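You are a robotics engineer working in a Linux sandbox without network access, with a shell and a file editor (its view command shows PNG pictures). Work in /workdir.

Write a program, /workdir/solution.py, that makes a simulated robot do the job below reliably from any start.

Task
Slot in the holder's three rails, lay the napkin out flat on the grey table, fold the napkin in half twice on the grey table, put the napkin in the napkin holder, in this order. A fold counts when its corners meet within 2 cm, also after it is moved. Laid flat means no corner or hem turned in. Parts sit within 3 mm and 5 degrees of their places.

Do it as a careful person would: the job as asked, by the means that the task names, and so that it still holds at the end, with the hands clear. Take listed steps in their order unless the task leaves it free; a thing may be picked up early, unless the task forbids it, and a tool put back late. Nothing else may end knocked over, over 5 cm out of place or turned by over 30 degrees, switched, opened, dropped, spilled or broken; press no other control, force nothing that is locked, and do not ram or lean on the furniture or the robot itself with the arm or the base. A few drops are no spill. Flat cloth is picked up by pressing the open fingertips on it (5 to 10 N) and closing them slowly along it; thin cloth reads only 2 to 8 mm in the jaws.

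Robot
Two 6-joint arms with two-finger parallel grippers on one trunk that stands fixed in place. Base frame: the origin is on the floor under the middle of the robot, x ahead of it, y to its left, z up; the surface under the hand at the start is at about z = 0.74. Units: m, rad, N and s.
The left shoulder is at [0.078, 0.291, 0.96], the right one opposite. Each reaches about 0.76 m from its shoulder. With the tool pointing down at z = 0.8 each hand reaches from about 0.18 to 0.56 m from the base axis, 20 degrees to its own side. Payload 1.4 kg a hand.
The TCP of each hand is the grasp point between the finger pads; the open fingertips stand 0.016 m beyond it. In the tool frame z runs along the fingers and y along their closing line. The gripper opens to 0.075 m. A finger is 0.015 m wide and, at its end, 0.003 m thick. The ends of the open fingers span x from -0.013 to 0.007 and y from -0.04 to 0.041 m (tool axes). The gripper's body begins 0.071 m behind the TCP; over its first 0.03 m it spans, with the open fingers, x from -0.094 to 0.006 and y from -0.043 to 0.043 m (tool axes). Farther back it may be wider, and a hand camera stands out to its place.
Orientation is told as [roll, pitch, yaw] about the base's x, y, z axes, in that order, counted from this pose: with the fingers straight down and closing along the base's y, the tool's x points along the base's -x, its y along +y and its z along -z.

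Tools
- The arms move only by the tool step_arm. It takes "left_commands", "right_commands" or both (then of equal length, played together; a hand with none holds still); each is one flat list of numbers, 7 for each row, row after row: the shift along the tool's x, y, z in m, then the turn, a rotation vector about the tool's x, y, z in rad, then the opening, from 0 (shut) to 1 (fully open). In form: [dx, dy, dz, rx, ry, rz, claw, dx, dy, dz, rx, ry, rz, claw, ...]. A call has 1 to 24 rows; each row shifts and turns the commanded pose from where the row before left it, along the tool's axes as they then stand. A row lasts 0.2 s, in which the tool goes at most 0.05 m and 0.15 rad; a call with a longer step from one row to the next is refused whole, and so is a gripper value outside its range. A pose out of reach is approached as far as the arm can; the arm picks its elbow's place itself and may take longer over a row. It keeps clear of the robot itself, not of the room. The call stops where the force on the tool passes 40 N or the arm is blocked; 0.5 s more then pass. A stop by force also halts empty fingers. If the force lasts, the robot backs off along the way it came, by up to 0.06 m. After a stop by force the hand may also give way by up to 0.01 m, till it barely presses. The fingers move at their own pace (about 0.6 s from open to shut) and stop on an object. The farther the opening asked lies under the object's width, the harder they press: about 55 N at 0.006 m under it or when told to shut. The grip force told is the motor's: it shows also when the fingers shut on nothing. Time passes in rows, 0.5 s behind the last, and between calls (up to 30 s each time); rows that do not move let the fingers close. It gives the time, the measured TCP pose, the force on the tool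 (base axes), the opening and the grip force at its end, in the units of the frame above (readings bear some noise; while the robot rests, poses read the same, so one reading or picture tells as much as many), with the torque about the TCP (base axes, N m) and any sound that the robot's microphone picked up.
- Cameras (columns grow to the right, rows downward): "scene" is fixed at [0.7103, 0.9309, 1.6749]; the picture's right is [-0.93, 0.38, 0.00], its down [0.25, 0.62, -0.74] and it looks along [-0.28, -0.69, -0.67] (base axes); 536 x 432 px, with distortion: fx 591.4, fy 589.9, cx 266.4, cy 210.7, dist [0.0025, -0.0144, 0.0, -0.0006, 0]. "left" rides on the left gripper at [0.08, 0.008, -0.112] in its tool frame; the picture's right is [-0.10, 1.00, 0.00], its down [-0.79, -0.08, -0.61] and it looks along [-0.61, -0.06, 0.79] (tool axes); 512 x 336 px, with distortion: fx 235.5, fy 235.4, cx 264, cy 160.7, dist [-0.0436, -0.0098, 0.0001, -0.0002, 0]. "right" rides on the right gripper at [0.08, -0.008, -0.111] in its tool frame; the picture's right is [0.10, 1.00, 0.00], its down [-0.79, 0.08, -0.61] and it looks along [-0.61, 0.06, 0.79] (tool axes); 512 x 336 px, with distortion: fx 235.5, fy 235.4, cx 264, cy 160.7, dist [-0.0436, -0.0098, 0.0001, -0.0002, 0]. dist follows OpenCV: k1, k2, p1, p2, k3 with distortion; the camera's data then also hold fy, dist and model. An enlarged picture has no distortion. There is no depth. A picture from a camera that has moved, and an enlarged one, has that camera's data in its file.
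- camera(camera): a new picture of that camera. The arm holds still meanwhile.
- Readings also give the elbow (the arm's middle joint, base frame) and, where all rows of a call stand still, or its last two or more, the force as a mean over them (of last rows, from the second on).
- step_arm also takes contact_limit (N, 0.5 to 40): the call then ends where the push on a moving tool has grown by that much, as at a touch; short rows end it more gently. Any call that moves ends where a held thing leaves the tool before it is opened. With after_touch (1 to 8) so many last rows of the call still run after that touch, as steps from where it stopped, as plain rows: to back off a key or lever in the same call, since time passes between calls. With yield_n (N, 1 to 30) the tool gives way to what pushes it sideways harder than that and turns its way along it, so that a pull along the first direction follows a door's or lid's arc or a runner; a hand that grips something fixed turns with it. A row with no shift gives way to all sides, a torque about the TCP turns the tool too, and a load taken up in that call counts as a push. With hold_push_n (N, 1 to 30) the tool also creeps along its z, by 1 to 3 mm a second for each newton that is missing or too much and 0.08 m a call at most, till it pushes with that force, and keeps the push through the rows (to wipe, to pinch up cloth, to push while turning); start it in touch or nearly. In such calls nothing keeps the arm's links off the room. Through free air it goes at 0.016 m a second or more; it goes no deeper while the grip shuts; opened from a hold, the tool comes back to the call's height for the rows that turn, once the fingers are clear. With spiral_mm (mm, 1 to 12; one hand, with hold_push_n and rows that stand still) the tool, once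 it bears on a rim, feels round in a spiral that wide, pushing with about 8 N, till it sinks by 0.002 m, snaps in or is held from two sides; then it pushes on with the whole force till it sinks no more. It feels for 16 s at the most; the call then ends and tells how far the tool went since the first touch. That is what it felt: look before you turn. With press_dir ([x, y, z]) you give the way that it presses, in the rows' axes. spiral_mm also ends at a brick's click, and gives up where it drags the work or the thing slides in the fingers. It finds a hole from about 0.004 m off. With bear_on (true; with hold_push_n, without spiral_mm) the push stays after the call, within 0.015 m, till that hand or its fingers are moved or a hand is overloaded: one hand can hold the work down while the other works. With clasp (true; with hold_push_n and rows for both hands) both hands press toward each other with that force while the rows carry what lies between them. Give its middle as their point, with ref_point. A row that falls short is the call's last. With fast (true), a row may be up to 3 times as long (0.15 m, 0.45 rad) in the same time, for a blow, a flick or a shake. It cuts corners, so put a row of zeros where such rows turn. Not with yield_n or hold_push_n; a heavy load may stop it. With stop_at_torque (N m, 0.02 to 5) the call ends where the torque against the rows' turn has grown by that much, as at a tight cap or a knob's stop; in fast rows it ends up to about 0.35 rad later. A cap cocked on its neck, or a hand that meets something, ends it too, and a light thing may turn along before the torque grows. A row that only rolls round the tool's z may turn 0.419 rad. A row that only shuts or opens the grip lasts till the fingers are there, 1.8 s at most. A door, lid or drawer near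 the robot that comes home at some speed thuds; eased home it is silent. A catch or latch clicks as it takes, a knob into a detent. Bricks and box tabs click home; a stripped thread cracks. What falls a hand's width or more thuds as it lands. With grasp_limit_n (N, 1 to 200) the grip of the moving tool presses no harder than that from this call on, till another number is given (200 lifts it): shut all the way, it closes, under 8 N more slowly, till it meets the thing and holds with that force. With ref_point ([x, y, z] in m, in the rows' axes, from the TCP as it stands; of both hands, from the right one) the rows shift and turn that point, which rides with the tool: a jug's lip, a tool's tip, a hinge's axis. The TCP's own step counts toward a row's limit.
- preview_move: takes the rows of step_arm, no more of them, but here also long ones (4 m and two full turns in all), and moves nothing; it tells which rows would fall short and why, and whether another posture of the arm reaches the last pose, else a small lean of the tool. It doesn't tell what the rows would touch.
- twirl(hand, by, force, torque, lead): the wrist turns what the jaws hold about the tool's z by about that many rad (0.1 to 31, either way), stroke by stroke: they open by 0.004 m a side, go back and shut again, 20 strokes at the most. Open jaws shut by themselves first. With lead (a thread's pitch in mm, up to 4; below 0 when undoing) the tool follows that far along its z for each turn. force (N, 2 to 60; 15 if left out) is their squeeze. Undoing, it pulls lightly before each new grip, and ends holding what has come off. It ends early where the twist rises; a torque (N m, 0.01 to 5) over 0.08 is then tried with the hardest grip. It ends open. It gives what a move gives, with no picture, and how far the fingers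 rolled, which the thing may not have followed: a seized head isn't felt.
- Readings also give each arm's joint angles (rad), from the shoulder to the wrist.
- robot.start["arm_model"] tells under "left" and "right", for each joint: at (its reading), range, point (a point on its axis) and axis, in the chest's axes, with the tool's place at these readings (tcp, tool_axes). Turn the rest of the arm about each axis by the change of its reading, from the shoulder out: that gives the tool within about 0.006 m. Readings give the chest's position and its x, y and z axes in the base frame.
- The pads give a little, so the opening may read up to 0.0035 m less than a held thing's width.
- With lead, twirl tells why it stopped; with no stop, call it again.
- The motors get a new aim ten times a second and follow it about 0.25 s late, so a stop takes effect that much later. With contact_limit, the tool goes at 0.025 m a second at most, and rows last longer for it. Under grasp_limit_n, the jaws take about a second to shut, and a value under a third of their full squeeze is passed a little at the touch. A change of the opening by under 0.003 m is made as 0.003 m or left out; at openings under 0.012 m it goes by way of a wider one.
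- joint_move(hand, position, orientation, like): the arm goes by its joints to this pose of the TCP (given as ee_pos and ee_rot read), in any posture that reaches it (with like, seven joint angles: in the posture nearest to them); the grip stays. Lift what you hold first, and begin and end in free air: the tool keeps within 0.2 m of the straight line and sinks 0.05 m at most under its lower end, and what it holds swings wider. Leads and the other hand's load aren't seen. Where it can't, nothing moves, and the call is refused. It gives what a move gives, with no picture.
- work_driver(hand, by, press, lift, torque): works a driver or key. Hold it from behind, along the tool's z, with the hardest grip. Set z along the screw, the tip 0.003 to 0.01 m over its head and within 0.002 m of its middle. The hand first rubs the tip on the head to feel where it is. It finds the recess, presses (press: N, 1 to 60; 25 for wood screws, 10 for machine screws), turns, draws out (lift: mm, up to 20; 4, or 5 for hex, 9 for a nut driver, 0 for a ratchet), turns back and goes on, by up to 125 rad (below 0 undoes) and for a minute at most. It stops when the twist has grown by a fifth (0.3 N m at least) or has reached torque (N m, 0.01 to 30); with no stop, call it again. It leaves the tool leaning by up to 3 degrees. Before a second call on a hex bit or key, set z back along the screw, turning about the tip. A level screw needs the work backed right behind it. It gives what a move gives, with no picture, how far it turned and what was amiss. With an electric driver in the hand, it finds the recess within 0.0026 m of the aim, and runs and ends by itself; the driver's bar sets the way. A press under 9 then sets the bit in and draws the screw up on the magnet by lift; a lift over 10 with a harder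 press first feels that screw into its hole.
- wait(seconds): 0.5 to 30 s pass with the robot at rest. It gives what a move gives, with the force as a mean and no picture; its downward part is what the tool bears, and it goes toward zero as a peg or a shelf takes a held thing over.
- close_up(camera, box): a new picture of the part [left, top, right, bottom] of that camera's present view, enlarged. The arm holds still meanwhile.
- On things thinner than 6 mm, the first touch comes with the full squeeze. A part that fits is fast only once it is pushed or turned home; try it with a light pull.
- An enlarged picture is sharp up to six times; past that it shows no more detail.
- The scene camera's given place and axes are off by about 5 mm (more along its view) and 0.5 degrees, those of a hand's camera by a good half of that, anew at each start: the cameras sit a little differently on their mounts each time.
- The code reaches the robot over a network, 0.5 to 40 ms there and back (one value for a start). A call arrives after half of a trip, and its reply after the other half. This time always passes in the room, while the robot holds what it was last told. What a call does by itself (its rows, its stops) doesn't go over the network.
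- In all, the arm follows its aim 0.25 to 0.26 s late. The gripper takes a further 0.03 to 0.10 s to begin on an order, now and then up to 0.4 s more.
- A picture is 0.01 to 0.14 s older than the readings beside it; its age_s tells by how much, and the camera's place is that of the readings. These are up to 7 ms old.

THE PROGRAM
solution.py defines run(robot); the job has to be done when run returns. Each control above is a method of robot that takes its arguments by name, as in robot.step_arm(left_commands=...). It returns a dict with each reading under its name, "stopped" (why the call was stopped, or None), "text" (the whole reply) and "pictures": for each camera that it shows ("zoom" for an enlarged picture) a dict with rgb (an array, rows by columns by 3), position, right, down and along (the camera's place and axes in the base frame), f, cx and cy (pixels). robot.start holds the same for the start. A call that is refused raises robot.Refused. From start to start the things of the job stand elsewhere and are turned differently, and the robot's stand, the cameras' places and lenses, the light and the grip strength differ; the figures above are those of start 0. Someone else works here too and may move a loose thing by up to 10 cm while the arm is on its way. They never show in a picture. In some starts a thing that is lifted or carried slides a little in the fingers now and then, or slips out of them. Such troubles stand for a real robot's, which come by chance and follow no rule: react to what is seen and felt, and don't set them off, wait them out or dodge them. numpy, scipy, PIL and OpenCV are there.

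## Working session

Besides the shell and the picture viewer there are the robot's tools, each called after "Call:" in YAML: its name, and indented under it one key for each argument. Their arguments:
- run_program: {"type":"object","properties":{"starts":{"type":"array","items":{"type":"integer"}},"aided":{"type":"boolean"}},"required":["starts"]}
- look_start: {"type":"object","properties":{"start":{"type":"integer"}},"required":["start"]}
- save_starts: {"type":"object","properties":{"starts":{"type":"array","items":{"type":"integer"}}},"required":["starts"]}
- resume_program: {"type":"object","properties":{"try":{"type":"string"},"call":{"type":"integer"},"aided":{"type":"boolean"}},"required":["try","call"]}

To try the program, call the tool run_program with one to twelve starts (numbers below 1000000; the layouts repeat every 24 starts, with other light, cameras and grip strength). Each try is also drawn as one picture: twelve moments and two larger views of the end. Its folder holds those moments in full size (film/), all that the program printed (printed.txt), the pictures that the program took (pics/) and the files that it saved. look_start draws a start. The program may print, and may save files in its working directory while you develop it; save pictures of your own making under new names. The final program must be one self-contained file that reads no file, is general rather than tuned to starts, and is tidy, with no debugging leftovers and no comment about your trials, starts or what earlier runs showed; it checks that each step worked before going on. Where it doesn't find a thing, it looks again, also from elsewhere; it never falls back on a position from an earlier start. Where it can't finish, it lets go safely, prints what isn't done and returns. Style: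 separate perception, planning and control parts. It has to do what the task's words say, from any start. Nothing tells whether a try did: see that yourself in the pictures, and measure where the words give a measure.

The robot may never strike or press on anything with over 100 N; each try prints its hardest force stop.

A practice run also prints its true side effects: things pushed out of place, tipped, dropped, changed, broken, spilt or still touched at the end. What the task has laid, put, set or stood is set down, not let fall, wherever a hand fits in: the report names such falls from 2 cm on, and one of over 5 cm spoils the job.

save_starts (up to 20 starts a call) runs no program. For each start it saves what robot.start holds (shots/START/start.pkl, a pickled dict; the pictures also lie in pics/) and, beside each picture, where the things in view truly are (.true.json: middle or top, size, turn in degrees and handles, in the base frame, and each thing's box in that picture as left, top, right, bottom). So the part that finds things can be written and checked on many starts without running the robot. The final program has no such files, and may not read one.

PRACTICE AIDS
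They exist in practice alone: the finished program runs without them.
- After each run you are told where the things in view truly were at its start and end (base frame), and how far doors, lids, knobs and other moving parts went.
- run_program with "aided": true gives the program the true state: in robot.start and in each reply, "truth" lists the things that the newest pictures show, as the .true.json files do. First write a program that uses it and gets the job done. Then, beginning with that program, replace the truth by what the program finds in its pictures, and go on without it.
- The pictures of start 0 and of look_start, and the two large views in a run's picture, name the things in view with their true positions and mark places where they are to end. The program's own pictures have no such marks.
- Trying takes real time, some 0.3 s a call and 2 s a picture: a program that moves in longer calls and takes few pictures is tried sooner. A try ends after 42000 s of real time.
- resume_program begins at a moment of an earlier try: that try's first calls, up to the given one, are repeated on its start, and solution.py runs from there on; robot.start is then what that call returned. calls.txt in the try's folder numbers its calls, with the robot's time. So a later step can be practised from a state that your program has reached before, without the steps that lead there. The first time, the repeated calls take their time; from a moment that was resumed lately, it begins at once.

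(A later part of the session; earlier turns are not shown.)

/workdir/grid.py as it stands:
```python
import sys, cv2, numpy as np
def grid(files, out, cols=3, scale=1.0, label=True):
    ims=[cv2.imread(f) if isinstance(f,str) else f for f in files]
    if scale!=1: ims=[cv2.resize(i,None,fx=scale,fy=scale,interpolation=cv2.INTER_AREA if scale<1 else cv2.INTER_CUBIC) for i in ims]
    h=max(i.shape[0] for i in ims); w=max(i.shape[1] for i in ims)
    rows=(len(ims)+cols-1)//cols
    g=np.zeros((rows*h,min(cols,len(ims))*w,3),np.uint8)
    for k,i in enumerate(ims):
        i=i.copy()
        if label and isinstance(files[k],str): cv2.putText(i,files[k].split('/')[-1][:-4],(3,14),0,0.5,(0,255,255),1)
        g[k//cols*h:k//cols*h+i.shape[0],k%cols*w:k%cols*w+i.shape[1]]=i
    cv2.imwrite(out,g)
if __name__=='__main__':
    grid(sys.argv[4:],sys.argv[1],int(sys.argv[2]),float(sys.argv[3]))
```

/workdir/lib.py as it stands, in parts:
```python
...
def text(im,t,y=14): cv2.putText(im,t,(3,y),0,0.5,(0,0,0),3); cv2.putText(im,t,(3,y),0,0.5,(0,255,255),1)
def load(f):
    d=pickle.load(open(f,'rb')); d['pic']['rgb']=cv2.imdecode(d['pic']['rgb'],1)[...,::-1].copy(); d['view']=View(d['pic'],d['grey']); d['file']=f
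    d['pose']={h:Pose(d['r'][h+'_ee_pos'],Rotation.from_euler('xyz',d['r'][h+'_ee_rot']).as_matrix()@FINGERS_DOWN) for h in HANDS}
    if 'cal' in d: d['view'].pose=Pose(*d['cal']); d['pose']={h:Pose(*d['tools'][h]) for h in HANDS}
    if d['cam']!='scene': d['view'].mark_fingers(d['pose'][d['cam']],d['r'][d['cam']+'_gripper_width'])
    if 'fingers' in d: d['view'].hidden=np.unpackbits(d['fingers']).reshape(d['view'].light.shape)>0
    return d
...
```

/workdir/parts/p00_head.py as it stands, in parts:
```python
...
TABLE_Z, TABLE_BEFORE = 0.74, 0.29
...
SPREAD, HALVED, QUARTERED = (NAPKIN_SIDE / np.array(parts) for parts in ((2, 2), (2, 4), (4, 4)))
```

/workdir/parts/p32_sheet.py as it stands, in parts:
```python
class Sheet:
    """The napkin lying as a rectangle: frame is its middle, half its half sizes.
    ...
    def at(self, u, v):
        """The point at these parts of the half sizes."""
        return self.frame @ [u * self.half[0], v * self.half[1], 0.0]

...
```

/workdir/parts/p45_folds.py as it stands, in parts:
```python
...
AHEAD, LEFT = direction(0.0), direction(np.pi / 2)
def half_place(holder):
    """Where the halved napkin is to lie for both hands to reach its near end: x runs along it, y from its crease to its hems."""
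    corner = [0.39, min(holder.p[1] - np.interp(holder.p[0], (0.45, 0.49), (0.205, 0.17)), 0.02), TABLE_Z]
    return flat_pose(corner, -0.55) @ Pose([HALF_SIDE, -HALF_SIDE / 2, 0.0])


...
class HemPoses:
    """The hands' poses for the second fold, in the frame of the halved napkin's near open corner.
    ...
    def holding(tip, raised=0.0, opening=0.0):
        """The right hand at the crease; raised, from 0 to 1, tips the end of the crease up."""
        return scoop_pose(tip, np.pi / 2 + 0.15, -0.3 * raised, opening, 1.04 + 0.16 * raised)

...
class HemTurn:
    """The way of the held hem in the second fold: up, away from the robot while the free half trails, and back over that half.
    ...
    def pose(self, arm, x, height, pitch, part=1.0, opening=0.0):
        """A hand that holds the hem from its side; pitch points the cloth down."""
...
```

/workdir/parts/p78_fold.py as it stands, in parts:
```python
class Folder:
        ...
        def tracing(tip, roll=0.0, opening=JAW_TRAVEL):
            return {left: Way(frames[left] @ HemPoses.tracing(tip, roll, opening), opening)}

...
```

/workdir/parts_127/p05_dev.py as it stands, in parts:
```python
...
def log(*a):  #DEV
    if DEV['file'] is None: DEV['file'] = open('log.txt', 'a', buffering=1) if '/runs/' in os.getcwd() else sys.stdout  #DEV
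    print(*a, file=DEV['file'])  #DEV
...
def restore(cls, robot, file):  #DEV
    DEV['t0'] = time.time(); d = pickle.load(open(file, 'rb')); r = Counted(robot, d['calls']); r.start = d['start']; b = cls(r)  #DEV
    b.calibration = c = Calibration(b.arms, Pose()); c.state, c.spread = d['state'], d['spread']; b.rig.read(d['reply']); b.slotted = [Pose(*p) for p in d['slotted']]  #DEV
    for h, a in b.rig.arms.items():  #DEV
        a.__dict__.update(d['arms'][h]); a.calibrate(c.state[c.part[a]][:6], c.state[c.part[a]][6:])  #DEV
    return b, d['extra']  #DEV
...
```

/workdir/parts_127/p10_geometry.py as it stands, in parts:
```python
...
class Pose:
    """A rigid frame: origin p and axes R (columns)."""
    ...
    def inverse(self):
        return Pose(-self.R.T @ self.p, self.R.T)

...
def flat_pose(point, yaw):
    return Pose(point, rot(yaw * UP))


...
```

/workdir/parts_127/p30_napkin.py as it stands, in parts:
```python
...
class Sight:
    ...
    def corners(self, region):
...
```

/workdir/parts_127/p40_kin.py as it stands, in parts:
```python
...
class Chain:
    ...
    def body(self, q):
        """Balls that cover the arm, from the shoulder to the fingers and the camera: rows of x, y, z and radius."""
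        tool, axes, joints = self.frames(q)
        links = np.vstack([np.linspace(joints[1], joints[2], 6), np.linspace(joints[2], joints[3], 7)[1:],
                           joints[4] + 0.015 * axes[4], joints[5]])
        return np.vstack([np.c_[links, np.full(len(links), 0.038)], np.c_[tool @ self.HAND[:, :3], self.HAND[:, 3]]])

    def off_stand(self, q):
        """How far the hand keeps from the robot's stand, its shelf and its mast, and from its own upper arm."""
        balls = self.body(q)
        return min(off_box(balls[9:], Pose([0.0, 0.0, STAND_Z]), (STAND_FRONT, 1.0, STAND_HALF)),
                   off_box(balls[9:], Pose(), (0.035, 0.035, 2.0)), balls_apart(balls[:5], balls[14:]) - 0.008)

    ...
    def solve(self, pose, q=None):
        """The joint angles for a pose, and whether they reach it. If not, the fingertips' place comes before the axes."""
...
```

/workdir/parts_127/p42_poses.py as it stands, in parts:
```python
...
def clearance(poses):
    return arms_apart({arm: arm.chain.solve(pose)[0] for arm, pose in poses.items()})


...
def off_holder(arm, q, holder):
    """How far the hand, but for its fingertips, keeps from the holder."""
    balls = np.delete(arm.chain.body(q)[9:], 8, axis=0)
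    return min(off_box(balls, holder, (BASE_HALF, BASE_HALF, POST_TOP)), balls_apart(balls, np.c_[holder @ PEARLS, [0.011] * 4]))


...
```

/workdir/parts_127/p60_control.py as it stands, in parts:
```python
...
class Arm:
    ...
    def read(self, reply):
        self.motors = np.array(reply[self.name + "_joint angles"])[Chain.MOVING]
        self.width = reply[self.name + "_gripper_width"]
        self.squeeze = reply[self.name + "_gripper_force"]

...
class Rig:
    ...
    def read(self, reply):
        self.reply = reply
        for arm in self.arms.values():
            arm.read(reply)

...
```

```bash
cd /workdir; cat pv.py; for k in 317 325 330 323 334 321; do echo $k $(grep "pic .*\(z-at0\|s-mend\|z-left\)" runs/128_start$k/log.txt | awk '{printf "%s:%s ",$2,$4}'); done
```

```text
from lib import *
ims=[]
for a in sys.argv[2:]:
    run,ns=a.split(':')
    for n in ns.split(','):
        d=pickle.load(open(glob.glob(f'runs/{run}*/rec/{int(n):03d}.pkl')[0],'rb')); im=cv2.imdecode(d['pic']['rgb'],1)
        im=cv2.resize(im,(512,336),interpolation=cv2.INTER_CUBIC); text(im,f'{run} {n} {d["cam"]} {d["tag"]}'); ims.append(im)
grid(ims,'view/a.png',int(sys.argv[1]))
317 110:s-mend 117:z-at0.32 119:z-at0.32 121:z-at0.12 124:z-at0.065 127:z-at0.012 129:z-left 131:s-mend
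325 92:s-mend 99:z-at0.32 101:z-at0.12 104:z-at0.065 107:z-at0.012 109:z-left 111:s-mend 177:s-mend 184:z-at0.32 186:z-at0.32 188:z-at0.12 191:z-at0.065 194:z-at0.012 196:z-left 198:s-mend
330 92:s-mend 99:z-at0.32 101:z-at0.12 104:z-at0.065 107:z-at0.012 109:z-left 111:s-mend 166:s-mend 173:z-at0.32 175:z-at0.32 177:z-at0.12 180:z-at0.065 183:z-at0.012 185:z-left 187:s-mend
323 75:s-mend 82:z-at0.32 84:z-at0.12 87:z-at0.065 90:z-at0.012 92:z-left 94:s-mend 130:s-mend 137:z-at0.32 139:z-at0.12 142:z-at0.065 145:z-at0.012 147:z-left 149:s-mend
334 176:s-mend 183:z-at0.32 185:z-at0.32 187:z-at0.12 190:z-at0.065 193:z-at0.012 195:z-left 197:s-mend
321 90:s-mend 97:z-at0.32 99:z-at0.32 101:z-at0.32 103:z-at0.12 106:z-at0.065 109:z-at0.012 111:z-left 113:s-mend
```

```bash
cd /workdir && python pv.py 4 128_start325:186,188,189,198 128_start330:175,177,178,187 128_start323:82,84,85,94 128_start317:119,121,122,131
```

```text
(no output)
```

View /workdir/view/a.png

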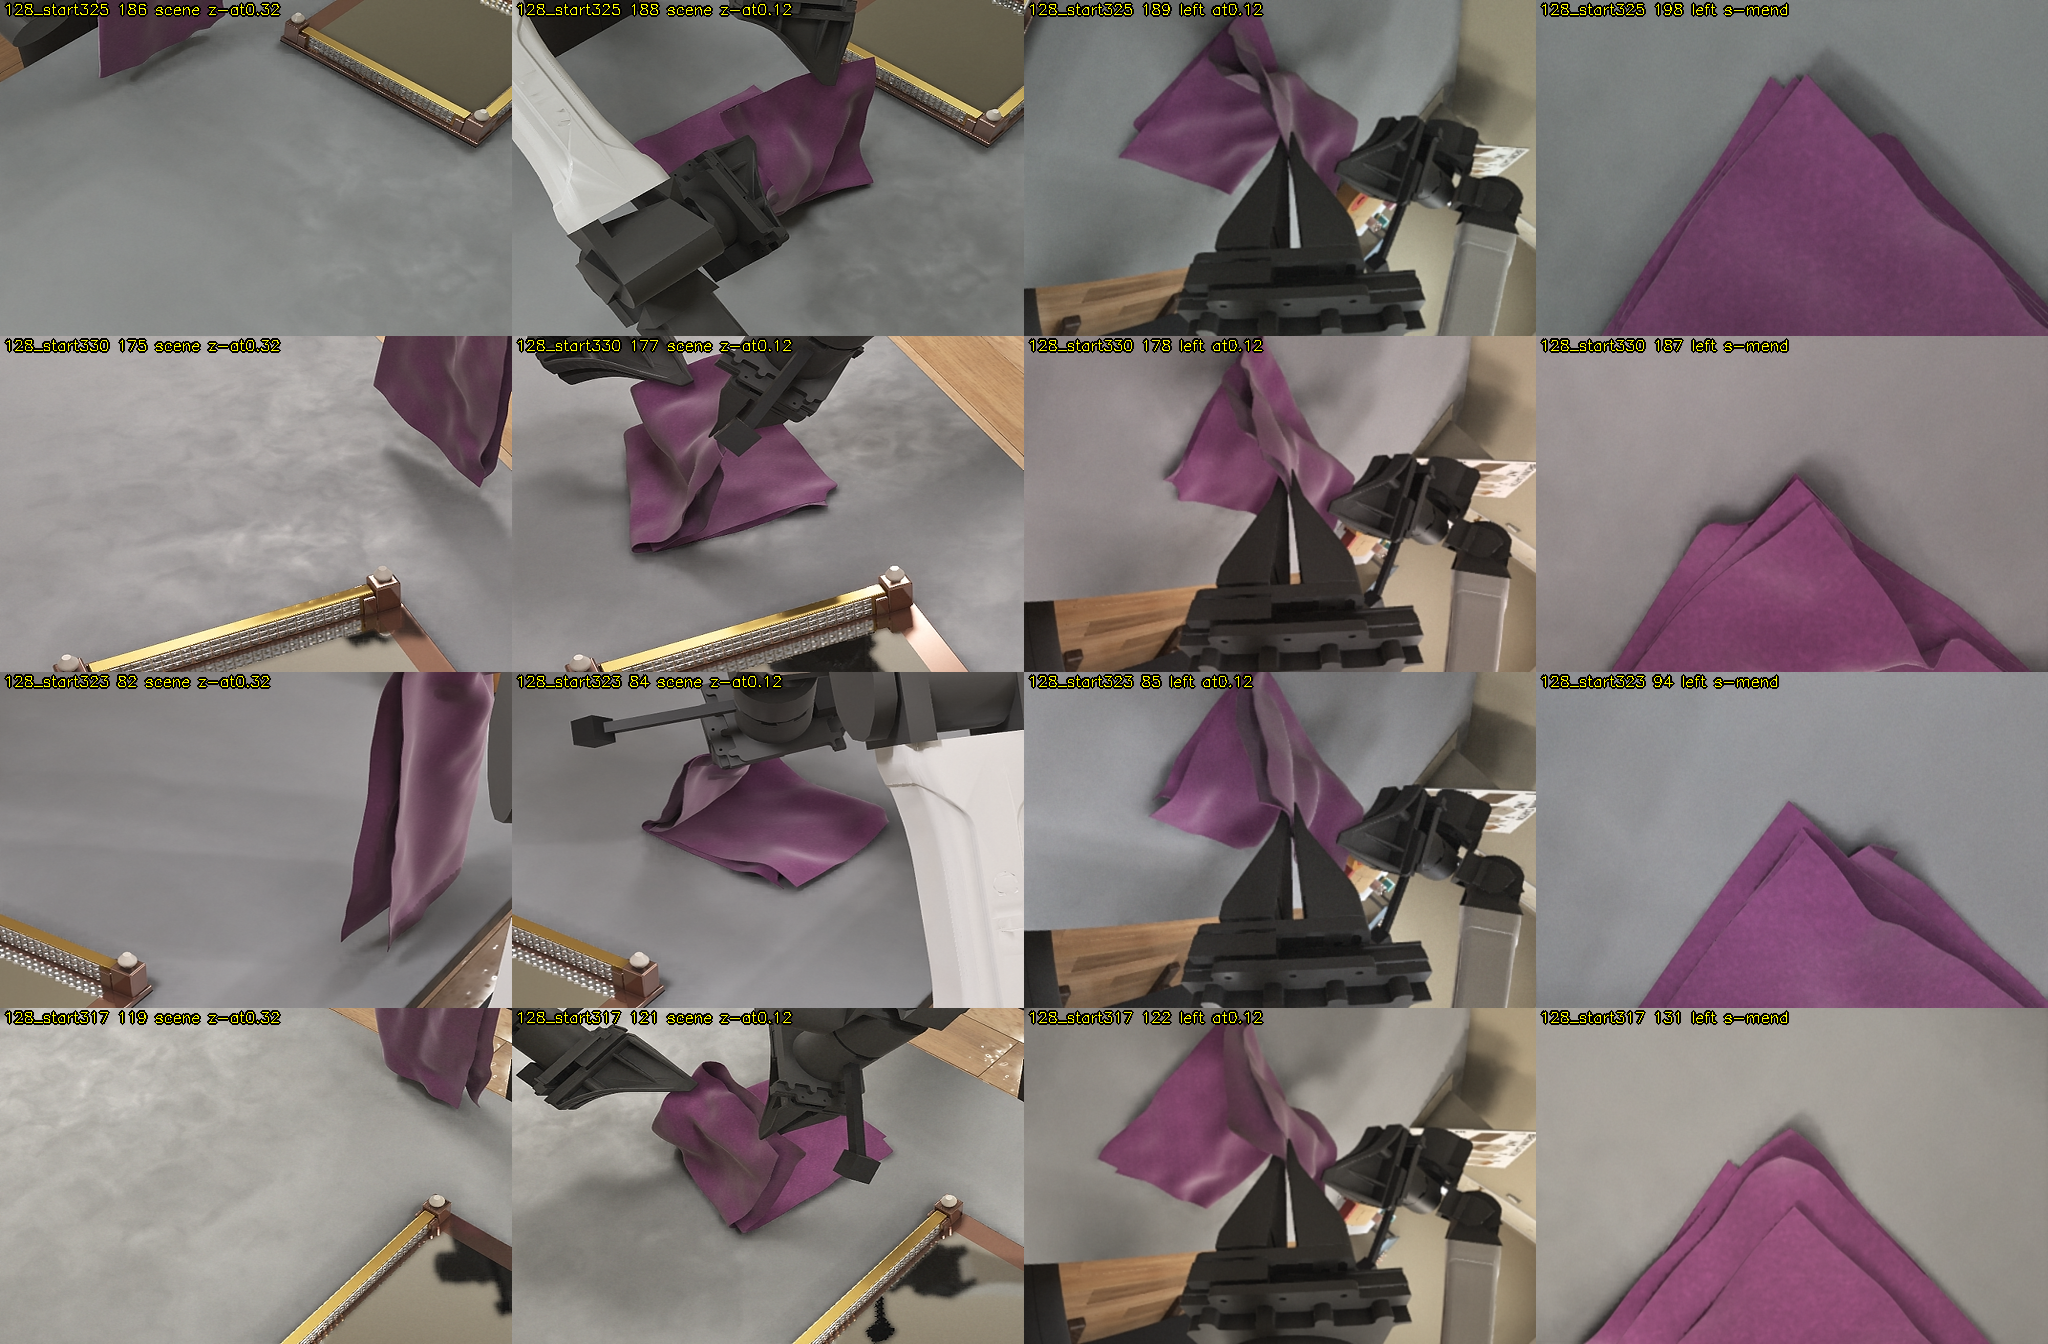

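```bash
cd /workdir && cat > t98.py <<'E'
from lib import *
class R: start=None; Refused=Exception
for run in ('128_start323','128_start318','128_start322'):
  b,_=restore(Bench,R,glob.glob(f'runs/{run}/ck_round*')[0]); L,Rr=b.arms
  hp=half_place(b.holder); own=Pose(Sheet(hp,HALVED).at(-1,1),hp.R)@Pose(-.012*AHEAD)
  for a,p in ((L,HemPoses.tracing(HemPoses.GRIP,0,0)),(Rr,HemPoses.holding([.032,-.135,.03]))): a.goal=own@p
  for yaw in (-0.3,-0.1):
    t=HemTurn({L:own,Rr:own},{L:np.array([.03,-.042,0]),Rr:np.array([.044,.03,0])})
    m=flat_pose([0.4,own.p[1]-.015,TABLE_Z],yaw)@t.corners[L].inverse(); t.corners={a:m@c for a,c in t.corners.items()}
    print(run,yaw,t.corners[L].p)
    for h,pitch,xs in ((.06,.3,(.2,.23,.26,.29)),(.045,.2,(.2,.23,.26,.29)),(.16,.5,(.17,.2,.23)),(.32,.7,(-.11,-.14,-.17,-.2))):
        out=[]
        for x in xs:
            P={a:t.pose(a,x,h,pitch) for a in b.arms}; S={a:a.chain.solve(p) for a,p in P.items()}
            out.append(f"{x}:"+''.join(a.name[0] for a in S if not S[a][1])+f" st{min(a.chain.off_stand(S[a][0]) for a in S)*1000:.0f} ho{off_holder(L,S[L][0],b.holder)*1000:.0f} z{min((B[:,2]-B[:,3]).min() for B in [np.delete(a.chain.body(S[a][0]),[17,18],0) for a in S])*1000-740:.0f} c{clearance(P)*1000:.0f} |")
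        print('  ',h,*out)
E
python t98.py | grep -v "cal chi"; grep -h "  lower" runs/128_*/log.txt | sed 's/array//g; s/[^-0-9N ]//g; s/  */ /g' | tr '\n' '|'; echo; grep -h "HEM at0.32" runs/128_start3{30,32,23}/log.txt | cut -c1-200
```

```text
128_start323 -0.3 [0.4    0.0113 0.74  ]
   0.06 0.2:r st142 ho116 z38 c77 | 0.23:r st159 ho121 z40 c77 | 0.26:r st177 ho121 z41 c77 | 0.29:lr st195 ho116 z39 c77 |
   0.045 0.2:r st147 ho98 z32 c77 | 0.23:r st164 ho103 z35 c77 | 0.26:r st182 ho107 z36 c76 | 0.29:r st200 ho110 z36 c76 |
   0.16 0.17:r st114 ho217 z113 c78 | 0.2:r st130 ho216 z114 c79 | 0.23:lr st148 ho205 z114 c79 |
   0.32 -0.11: st98 ho355 z182 c80 | -0.14: st102 ho365 z182 c80 | -0.17: st91 ho377 z182 c80 | -0.2: st62 ho391 z182 c80 |
128_start323 -0.1 [0.4    0.0113 0.74  ]
   0.06 0.2:r st171 ho100 z44 c76 | 0.23:r st190 ho101 z42 c76 | 0.26:r st209 ho96 z40 c76 | 0.29:lr st229 ho90 z40 c75 |
   0.045 0.2:r st176 ho81 z39 c76 | 0.23:r st195 ho82 z39 c76 | 0.26:r st214 ho82 z37 c75 | 0.29:r st234 ho76 z35 c75 |
   0.16 0.17:r st138 ho208 z117 c79 | 0.2:r st158 ho207 z114 c79 | 0.23:lr st177 ho196 z108 c80 |
   0.32 -0.11:r st64 ho363 z182 c80 | -0.14:r st58 ho375 z182 c80 | -0.17:r st52 ho388 z182 c80 | -0.2: st47 ho404 z182 c80 |
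128_start318 -0.3 [ 0.4    -0.0761  0.74  ]
   0.06 0.2:r st134 ho82 z44 c76 | 0.23:lr st152 ho72 z46 c77 | 0.26:lr st171 ho56 z46 c78 | 0.29:lr st191 ho40 z44 c83 |
   0.045 0.2:r st140 ho66 z38 c76 | 0.23:r st158 ho61 z40 c76 | 0.26:lr st177 ho45 z41 c77 | 0.29:lr st196 ho37 z41 c86 |
   0.16 0.17:lr st107 ho181 z121 c79 | 0.2:lr st118 ho171 z115 c80 | 0.23:lr st137 ho157 z119 c80 |
   0.32 -0.11:r st50 ho322 z182 c80 | -0.14:r st43 ho330 z182 c80 | -0.17:r st38 ho340 z182 c80 | -0.2:r st38 ho353 z182 c80 |
128_start318 -0.1 [ 0.4    -0.0761  0.74  ]
   0.06 0.2:r st160 ho83 z52 c75 | 0.23:lr st179 ho74 z50 c75 | 0.26:lr st199 ho60 z46 c76 | 0.29:lr st219 ho47 z44 c77 |
   0.045 0.2:r st166 ho66 z46 c75 | 0.23:r st186 ho59 z44 c75 | 0.26:lr st205 ho48 z40 c75 | 0.29:lr st225 ho33 z37 c77 |
   0.16 0.17:lr st124 ho170 z102 c80 | 0.2:lr st143 ho160 z122 c79 | 0.23:lr st164 ho152 z114 c80 |
   0.32 -0.11:r st53 ho326 z182 c79 | -0.14:r st46 ho335 z182 c78 | -0.17:r st41 ho346 z182 c77 | -0.2:r st45 ho359 z182 c74 |
128_start322 -0.3 [ 0.4    -0.0477  0.74  ]
   0.06 0.2:r st136 ho97 z42 c76 | 0.23:r st154 ho111 z44 c76 | 0.26:lr st172 ho113 z44 c77 | 0.29:lr st191 ho113 z42 c78 |
   0.045 0.2:r st142 ho77 z35 c77 | 0.23:r st160 ho91 z38 c76 | 0.26:lr st178 ho106 z39 c76 | 0.29:lr st197 ho104 z39 c78 |
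   0.16 0.17:lr st109 ho194 z118 c79 | 0.2:lr st121 ho189 z110 c80 | 0.23:lr st140 ho185 z117 c80 |
   0.32 -0.11:r st54 ho315 z182 c80 | -0.14:r st49 ho318 z182 c80 | -0.17: st43 ho324 z182 c80 | -0.2: st47 ho332 z182 c80 |
128_start322 -0.1 [ 0.4    -0.0477  0.74  ]
   0.06 0.2:r st163 ho82 z49 c76 | 0.23:r st182 ho91 z47 c75 | 0.26:lr st202 ho99 z44 c76 | 0.29:lr st222 ho102 z42 c76 |
   0.045 0.2:r st169 ho61 z44 c76 | 0.23:r st188 ho69 z43 c75 | 0.26:r st208 ho85 z39 c75 | 0.29:lr st228 ho92 z36 c75 |
   0.16 0.17:r st130 ho185 z93 c80 | 0.2:lr st147 ho182 z119 c79 | 0.23:lr st167 ho178 z112 c80 |
   0.32 -0.11:r st57 ho322 z182 c80 | -0.14:r st51 ho326 z182 c80 | -0.17:r st44 ho333 z182 c79 | -0.2:r st42 ho342 z182 c78 |
 2 -30 N| -3 -0 N| 45 -35 N| -2 -1 N| 27 -57 N| -2 1 18 0| 42 -52 48 -26| 1 -12 N| 34 -51 N| 2 -1 N| 36 -50 46 -39| 1 -7 N| 6 -47 N| -1 -3 13 8| 36 -23 41 -23| -3 -1 N| 40 -75 N| 9 10 16 16| 33 -49 41 -45| 3 -2 N| N N| N N|
HEM at0.32 0.0023 0.0019 [[-117, -13, 31], [-114, -14, 35], [-111, -3, 367], [-111, -6, 361], [-111, -48, 348], [-109, -128, 307]]
HEM at0.32 0.0023 0.0019 [[-97, -28, 24], [-120, 0, 351], [-121, -2, 356], [-101, -34, 28], [-112, -48, 342], [-107, -137, 309]]
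HEM at0.32 0.0023 0.0019 [[-95, -54, 19], [-121, 1, 344], [-121, -1, 349], [-97, -59, 24], [-113, -47, 335], [-108, -137, 315]]
HEM at0.32 0.0021 0.0018 [[-127, -5, 353], [-89, -30, 26], [-80, -28, 22], [-115, -4, 352], [-111, -48, 340], [-108, -139, 304]]
HEM at0.32 0.0022 0.0018 [[-130, -2, 359], [-113, -38, 24], [-81, -18, 26], [-127, -3, 358], [-111, -46, 343], [-109, -129, 309]]
HEM at0.32 0.0022 0.0019 [[-118, -26, 22], [-127, -5, 355], [-124, -2, 357], [-89, -13, 25], [-108, -48, 341], [-108, -128, 304]]
```

```bash
cd /workdir && cat > t99.py <<'E'
import sys,glob,re,ast,numpy as np
for run in sorted(glob.glob('runs/'+sys.argv[1])):
    for part in open(run+'/log.txt').read().split('FOLD1 True')[1:]:
        out=[]
        for tag in sys.argv[2].split(','):
            m=re.findall(rf'HEM {tag} \S+ \S+ (\[\[.*\]\])',part.split('FOLD2')[0])
            if not m: continue
            c=np.array(ast.literal_eval(m[-1])); o=np.argsort(c[:4,2]); out.append(f"{tag}: low {c[o[0]]}{c[o[1]]} L{c[4]} R{c[5]}")
        if out: print(run[-3:],re.sub(r' +',' ',' | '.join(out)).replace('[ ','['))
E
python t99.py '128_*' at0.32,at0.12; python t99.py '123_start2[45]*' at0.12 | head -8
```

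```text
317 at0.32: low [-101 -31 8][-112 -10 29] L[-113 -48 342] R[-109 -143 309] | at0.12: low [-14 -51 -3][-7 -28 1] L[117 -45 125] R[134 -140 108]
318 at0.32: low [-107 -5 27][-109 -9 28] L[-105 -44 340] R[-107 -124 298] | at0.12: low [34 -34 -2][50 -22 0] L[125 -39 121] R[137 -125 114]
321 at0.32: low [-109 -31 16][-105 -38 30] L[-113 -47 343] R[-107 -138 306] | at0.12: low [16 -55 1][32 -66 2] L[116 -46 129] R[134 -140 112]
323 at0.32: low [-113 -38 24][-81 -18 26] L[-111 -46 343] R[-109 -129 309] | at0.12: low [32 -44 0][22 -48 7] L[120 -44 123] R[134 -129 111]
323 at0.32: low [-118 -26 22][-89 -13 25] L[-108 -48 341] R[-108 -128 304] | at0.12: low [28 -43 0][18 -53 1] L[122 -46 126] R[135 -129 111]
325 at0.32: low [-98 -12 24][-123 -34 26] L[-110 -41 338] R[-108 -135 306] | at0.12: low [23 -55 -1][34 -36 1] L[120 -39 119] R[136 -134 110]
325 at0.32: low [-100 -25 12][-101 -23 25] L[-114 -46 336] R[-108 -141 312] | at0.12: low [-1 -44 0][32 -47 0] L[115 -47 126] R[134 -142 111]
330 at0.32: low [-117 -13 31][-114 -14 35] L[-111 -48 348] R[-109 -128 307] | at0.12: low [44 -16 3][31 -20 4] L[118 -45 130] R[133 -129 110]
330 at0.32: low [-95 -54 19][-97 -59 24] L[-113 -47 335] R[-108 -137 315] | at0.12: low [43 -90 1][38 -62 6] L[117 -45 124] R[135 -135 112]
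332 at0.32: low [-80 -28 22][-89 -30 26] L[-111 -48 340] R[-108 -139 304] | at0.12: low [29 -46 -1][27 -47 0] L[122 -47 126] R[135 -140 109]
334 at0.32: low [-102 -63 19][-107 -66 21] L[-113 -44 330] R[-107 -134 315] | at0.12: low [15 -67 0][-1 -80 0] L[120 -45 122] R[134 -134 113]
241 at0.12: low [52 -36 1][28 -52 1] L[119 -45 122] R[135 -120 112]
241 at0.12: low [21 -51 1][31 -50 1] L[121 -43 123] R[137 -135 112]
243 at0.12: low [6 -32 -4][26 -26 -3] L[115 -48 129] R[136 -137 107]
245 at0.12: low [39 -85 -2][35 -57 3] L[118 -45 124] R[132 -124 106]
247 at0.12: low [86 -93 -3][61 -105 -3] L[112 -50 128] R[135 -145 107]
247 at0.12: low [55 -34 -3][26 -44 -1] L[119 -45 126] R[132 -141 107]
249 at0.12: low [28 -51 0][24 -59 8] L[117 -45 122] R[136 -122 110]
251 at0.12: low [7 -29 -2][-10 -36 4] L[121 -43 124] R[134 -137 109]
```

```bash
cd /workdir; grep -n "restart()" -B14 -A6 parts_123/p78_fold.py | grep -v "#DEV" | cut -c1-170; for r in runs/12[0-5]_* runs/11[6-9]_*; do n=$(grep -c "HEM at0.12" $r/log.txt 2>/dev/null); m=$(grep -c "HEM before" $r/log.txt 2>/dev/null); [ "$n" -gt "$m" ] 2>/dev/null && echo $r $n $m; done
```

```text
(no output)
```

```bash
cd /workdir && a=""; for k in 346 343 322; do a="$a 128_start$k:$(grep "pic .*\(z-pinched\|z-laid\|z-before\)" runs/128_start$k/log.txt | head -$([ $k = 346 ] && echo 6 || echo 3) | awk '{printf "%s,",$2}' | sed 's/,$//')"; done; python pv.py 3 $a; for k in 346 343 322; do grep "NAPKIN z-\(pinched\|laid\|before\)" runs/128_start$k/log.txt | head -$([ $k = 346 ] && echo 6 || echo 3) | cut -d' ' -f2,7-18; done
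```

```text
z-pinched [[525, -329, 741], [524, 3, 741], [241, 0, 741], [265, -309, 760]]
z-laid [[670, -246, 741], [405, -44, 741], [376, -48, 741], [618, -232, 741]]
z-before [[661, -246, 741], [400, -43, 741], [372, -47, 741], [610, -231, 741]]
z-pinched [[524, -373, 741], [576, -45, 741], [288, 1, 746], [263, -319, 754]]
z-laid [[674, -250, 741], [403, -54, 742], [378, -48, 741], [644, -228, 741]]
z-before [[669, -248, 741], [404, -50, 741], [379, -45, 741], [639, -227, 741]]
z-pinched [[263, -305, 741], [302, 16, 760], [569, -2, 741], [549, -330, 751]]
z-laid [[668, -158, 747], [390, -51, 743], [361, -15, 741], [658, -157, 756]]
z-before [[644, -165, 747], [373, -41, 744], [345, -3, 741], [632, -162, 756]]
z-pinched [[555, -26, 741], [530, -358, 750], [246, -335, 741], [268, -13, 741]]
z-laid [[381, -53, 741], [663, -225, 751], [676, -232, 741], [428, -57, 750]]
z-before [[377, -49, 741], [656, -225, 751], [669, -232, 741], [430, -57, 753]]
```

View /workdir/view/a.png

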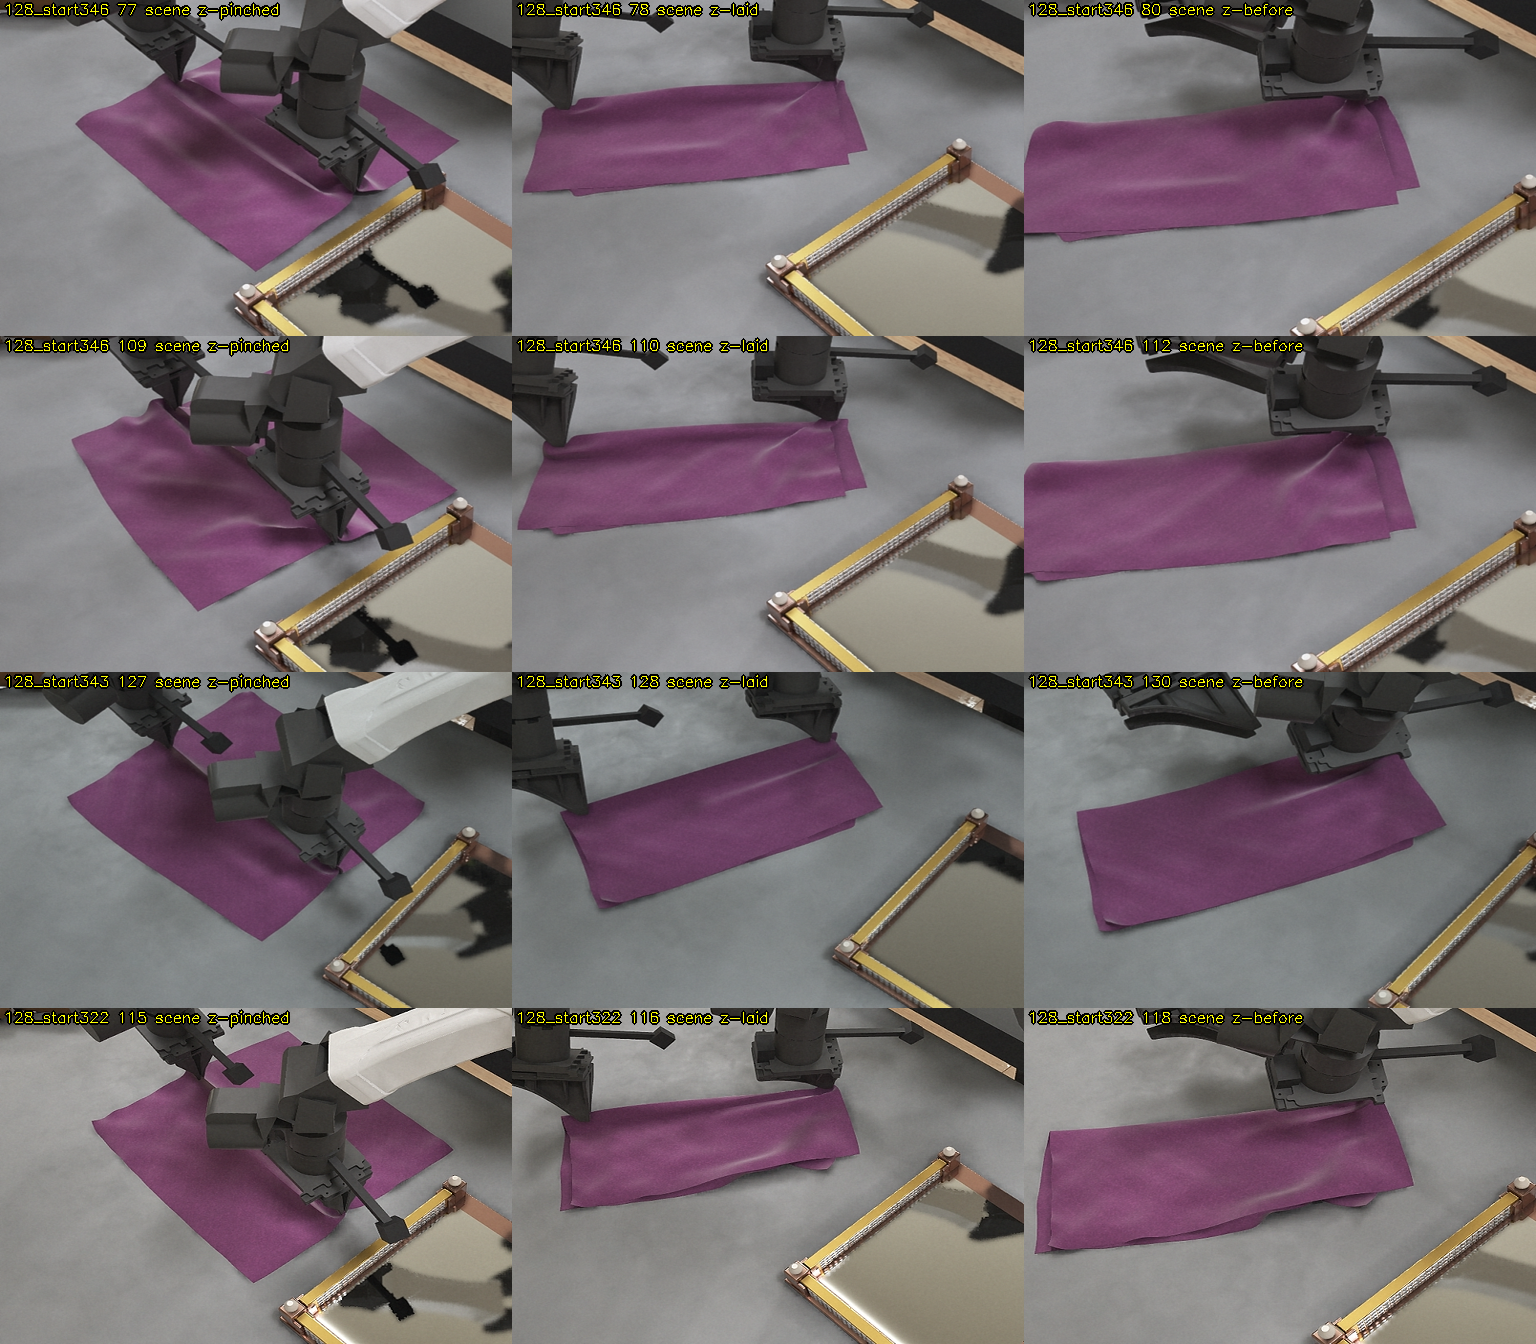

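```bash
cd /workdir && cat > t100.py <<'E'
from lib import *
import re
ims=[]; good=[]
for d in sorted(glob.glob('runs/'+sys.argv[1])):
    T=open(d+'/log.txt').read()
    for seg in T.split('\nAPEX ')[1:]:
        ids=seg.split('\n')[0]; seg=seg.split('\nAREA')[0]
        m=re.search(r'pic (\d+) scene z-hang',seg); o=re.search(r'check1 open (\S+)',seg); s=re.search(r'HANG span (\S+)',seg); c=re.search(r'NAPKIN z-hang open \S+ top \S+ (\[\[.*?\]\])',seg)
        if not(m and o) or len(ids)<2: continue
        w=re.findall(r'stretch \S+ reached \S+ (\S+) (\S+)',seg); ly=re.search(r'LYING (\S+)',seg)
        c=np.array(eval(c[1])) if c else np.zeros((4,3)); c=c[np.argsort(c[:,2])]
        t=f"{d[-3:]} {ids} {o[1]} sp{s[1][2:]} w{'/'.join(str(round(float(x)*1e4)) for x in w[-1]) if w else ''} z{c[0,2]-740},{c[1,2]-740} dy{abs(c[0,1]-c[1,1])} ly{ly[1][3:] if ly else ''}"
        if float(o[1])<.63:
            im=cv2.resize(cv2.imdecode(pickle.load(open(f'{d}/rec/{int(m[1]):03d}.pkl','rb'))['pic']['rgb'],1),(400,320)); text(im,t); ims.append(im)
        else: good.append(t)
grid(ims[:20],'view/a.png',5); print(' | '.join(good))
E
python t100.py '128_*'
```

```text
317 03 0.78 sp285 w16/20 z59,66 dy281 ly23 | 317 2- 0.63 sp182 w20/20 z1,169 dy157 ly09 | 318 01 0.86 sp280 w19/19 z63,73 dy293 ly24 | 321 10 0.8 sp268 w19/19 z45,71 dy288 ly31 | 322 32 0.82 sp264 w16/19 z1,76 dy308 ly28 | 323 0b 0.77 sp287 w14/18 z55,101 dy269 ly29 | 323 12 0.79 sp312 w7/19 z19,73 dy217 ly27 | 325 0d 0.81 sp218 w21/18 z22,72 dy281 ly23 | 325 01 0.75 sp314 w15/20 z30,102 dy291 ly25 | 330 01 0.71 sp274 w19/19 z71,77 dy316 ly25 | 330 23 0.79 sp263 w19/23 z46,67 dy288 ly28 | 332 01 0.75 sp302 w21/18 z68,78 dy314 ly29 | 334 21 0.79 sp272 w19/19 z28,80 dy259 ly30 | 343 0d 0.69 sp307 w15/19 z73,95 dy310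 ly16 | 343 03 0.68 sp263 w22/19 z78,114 dy250 ly10 | 346 12 0.64 sp277 w115/18 z92,120 dy231 ly11 | 346 23 0.75 sp243 w20/18 z35,86 dy296 ly15 | 346 21 0.75 sp288 w18/20 z62,65 dy312 ly21
```

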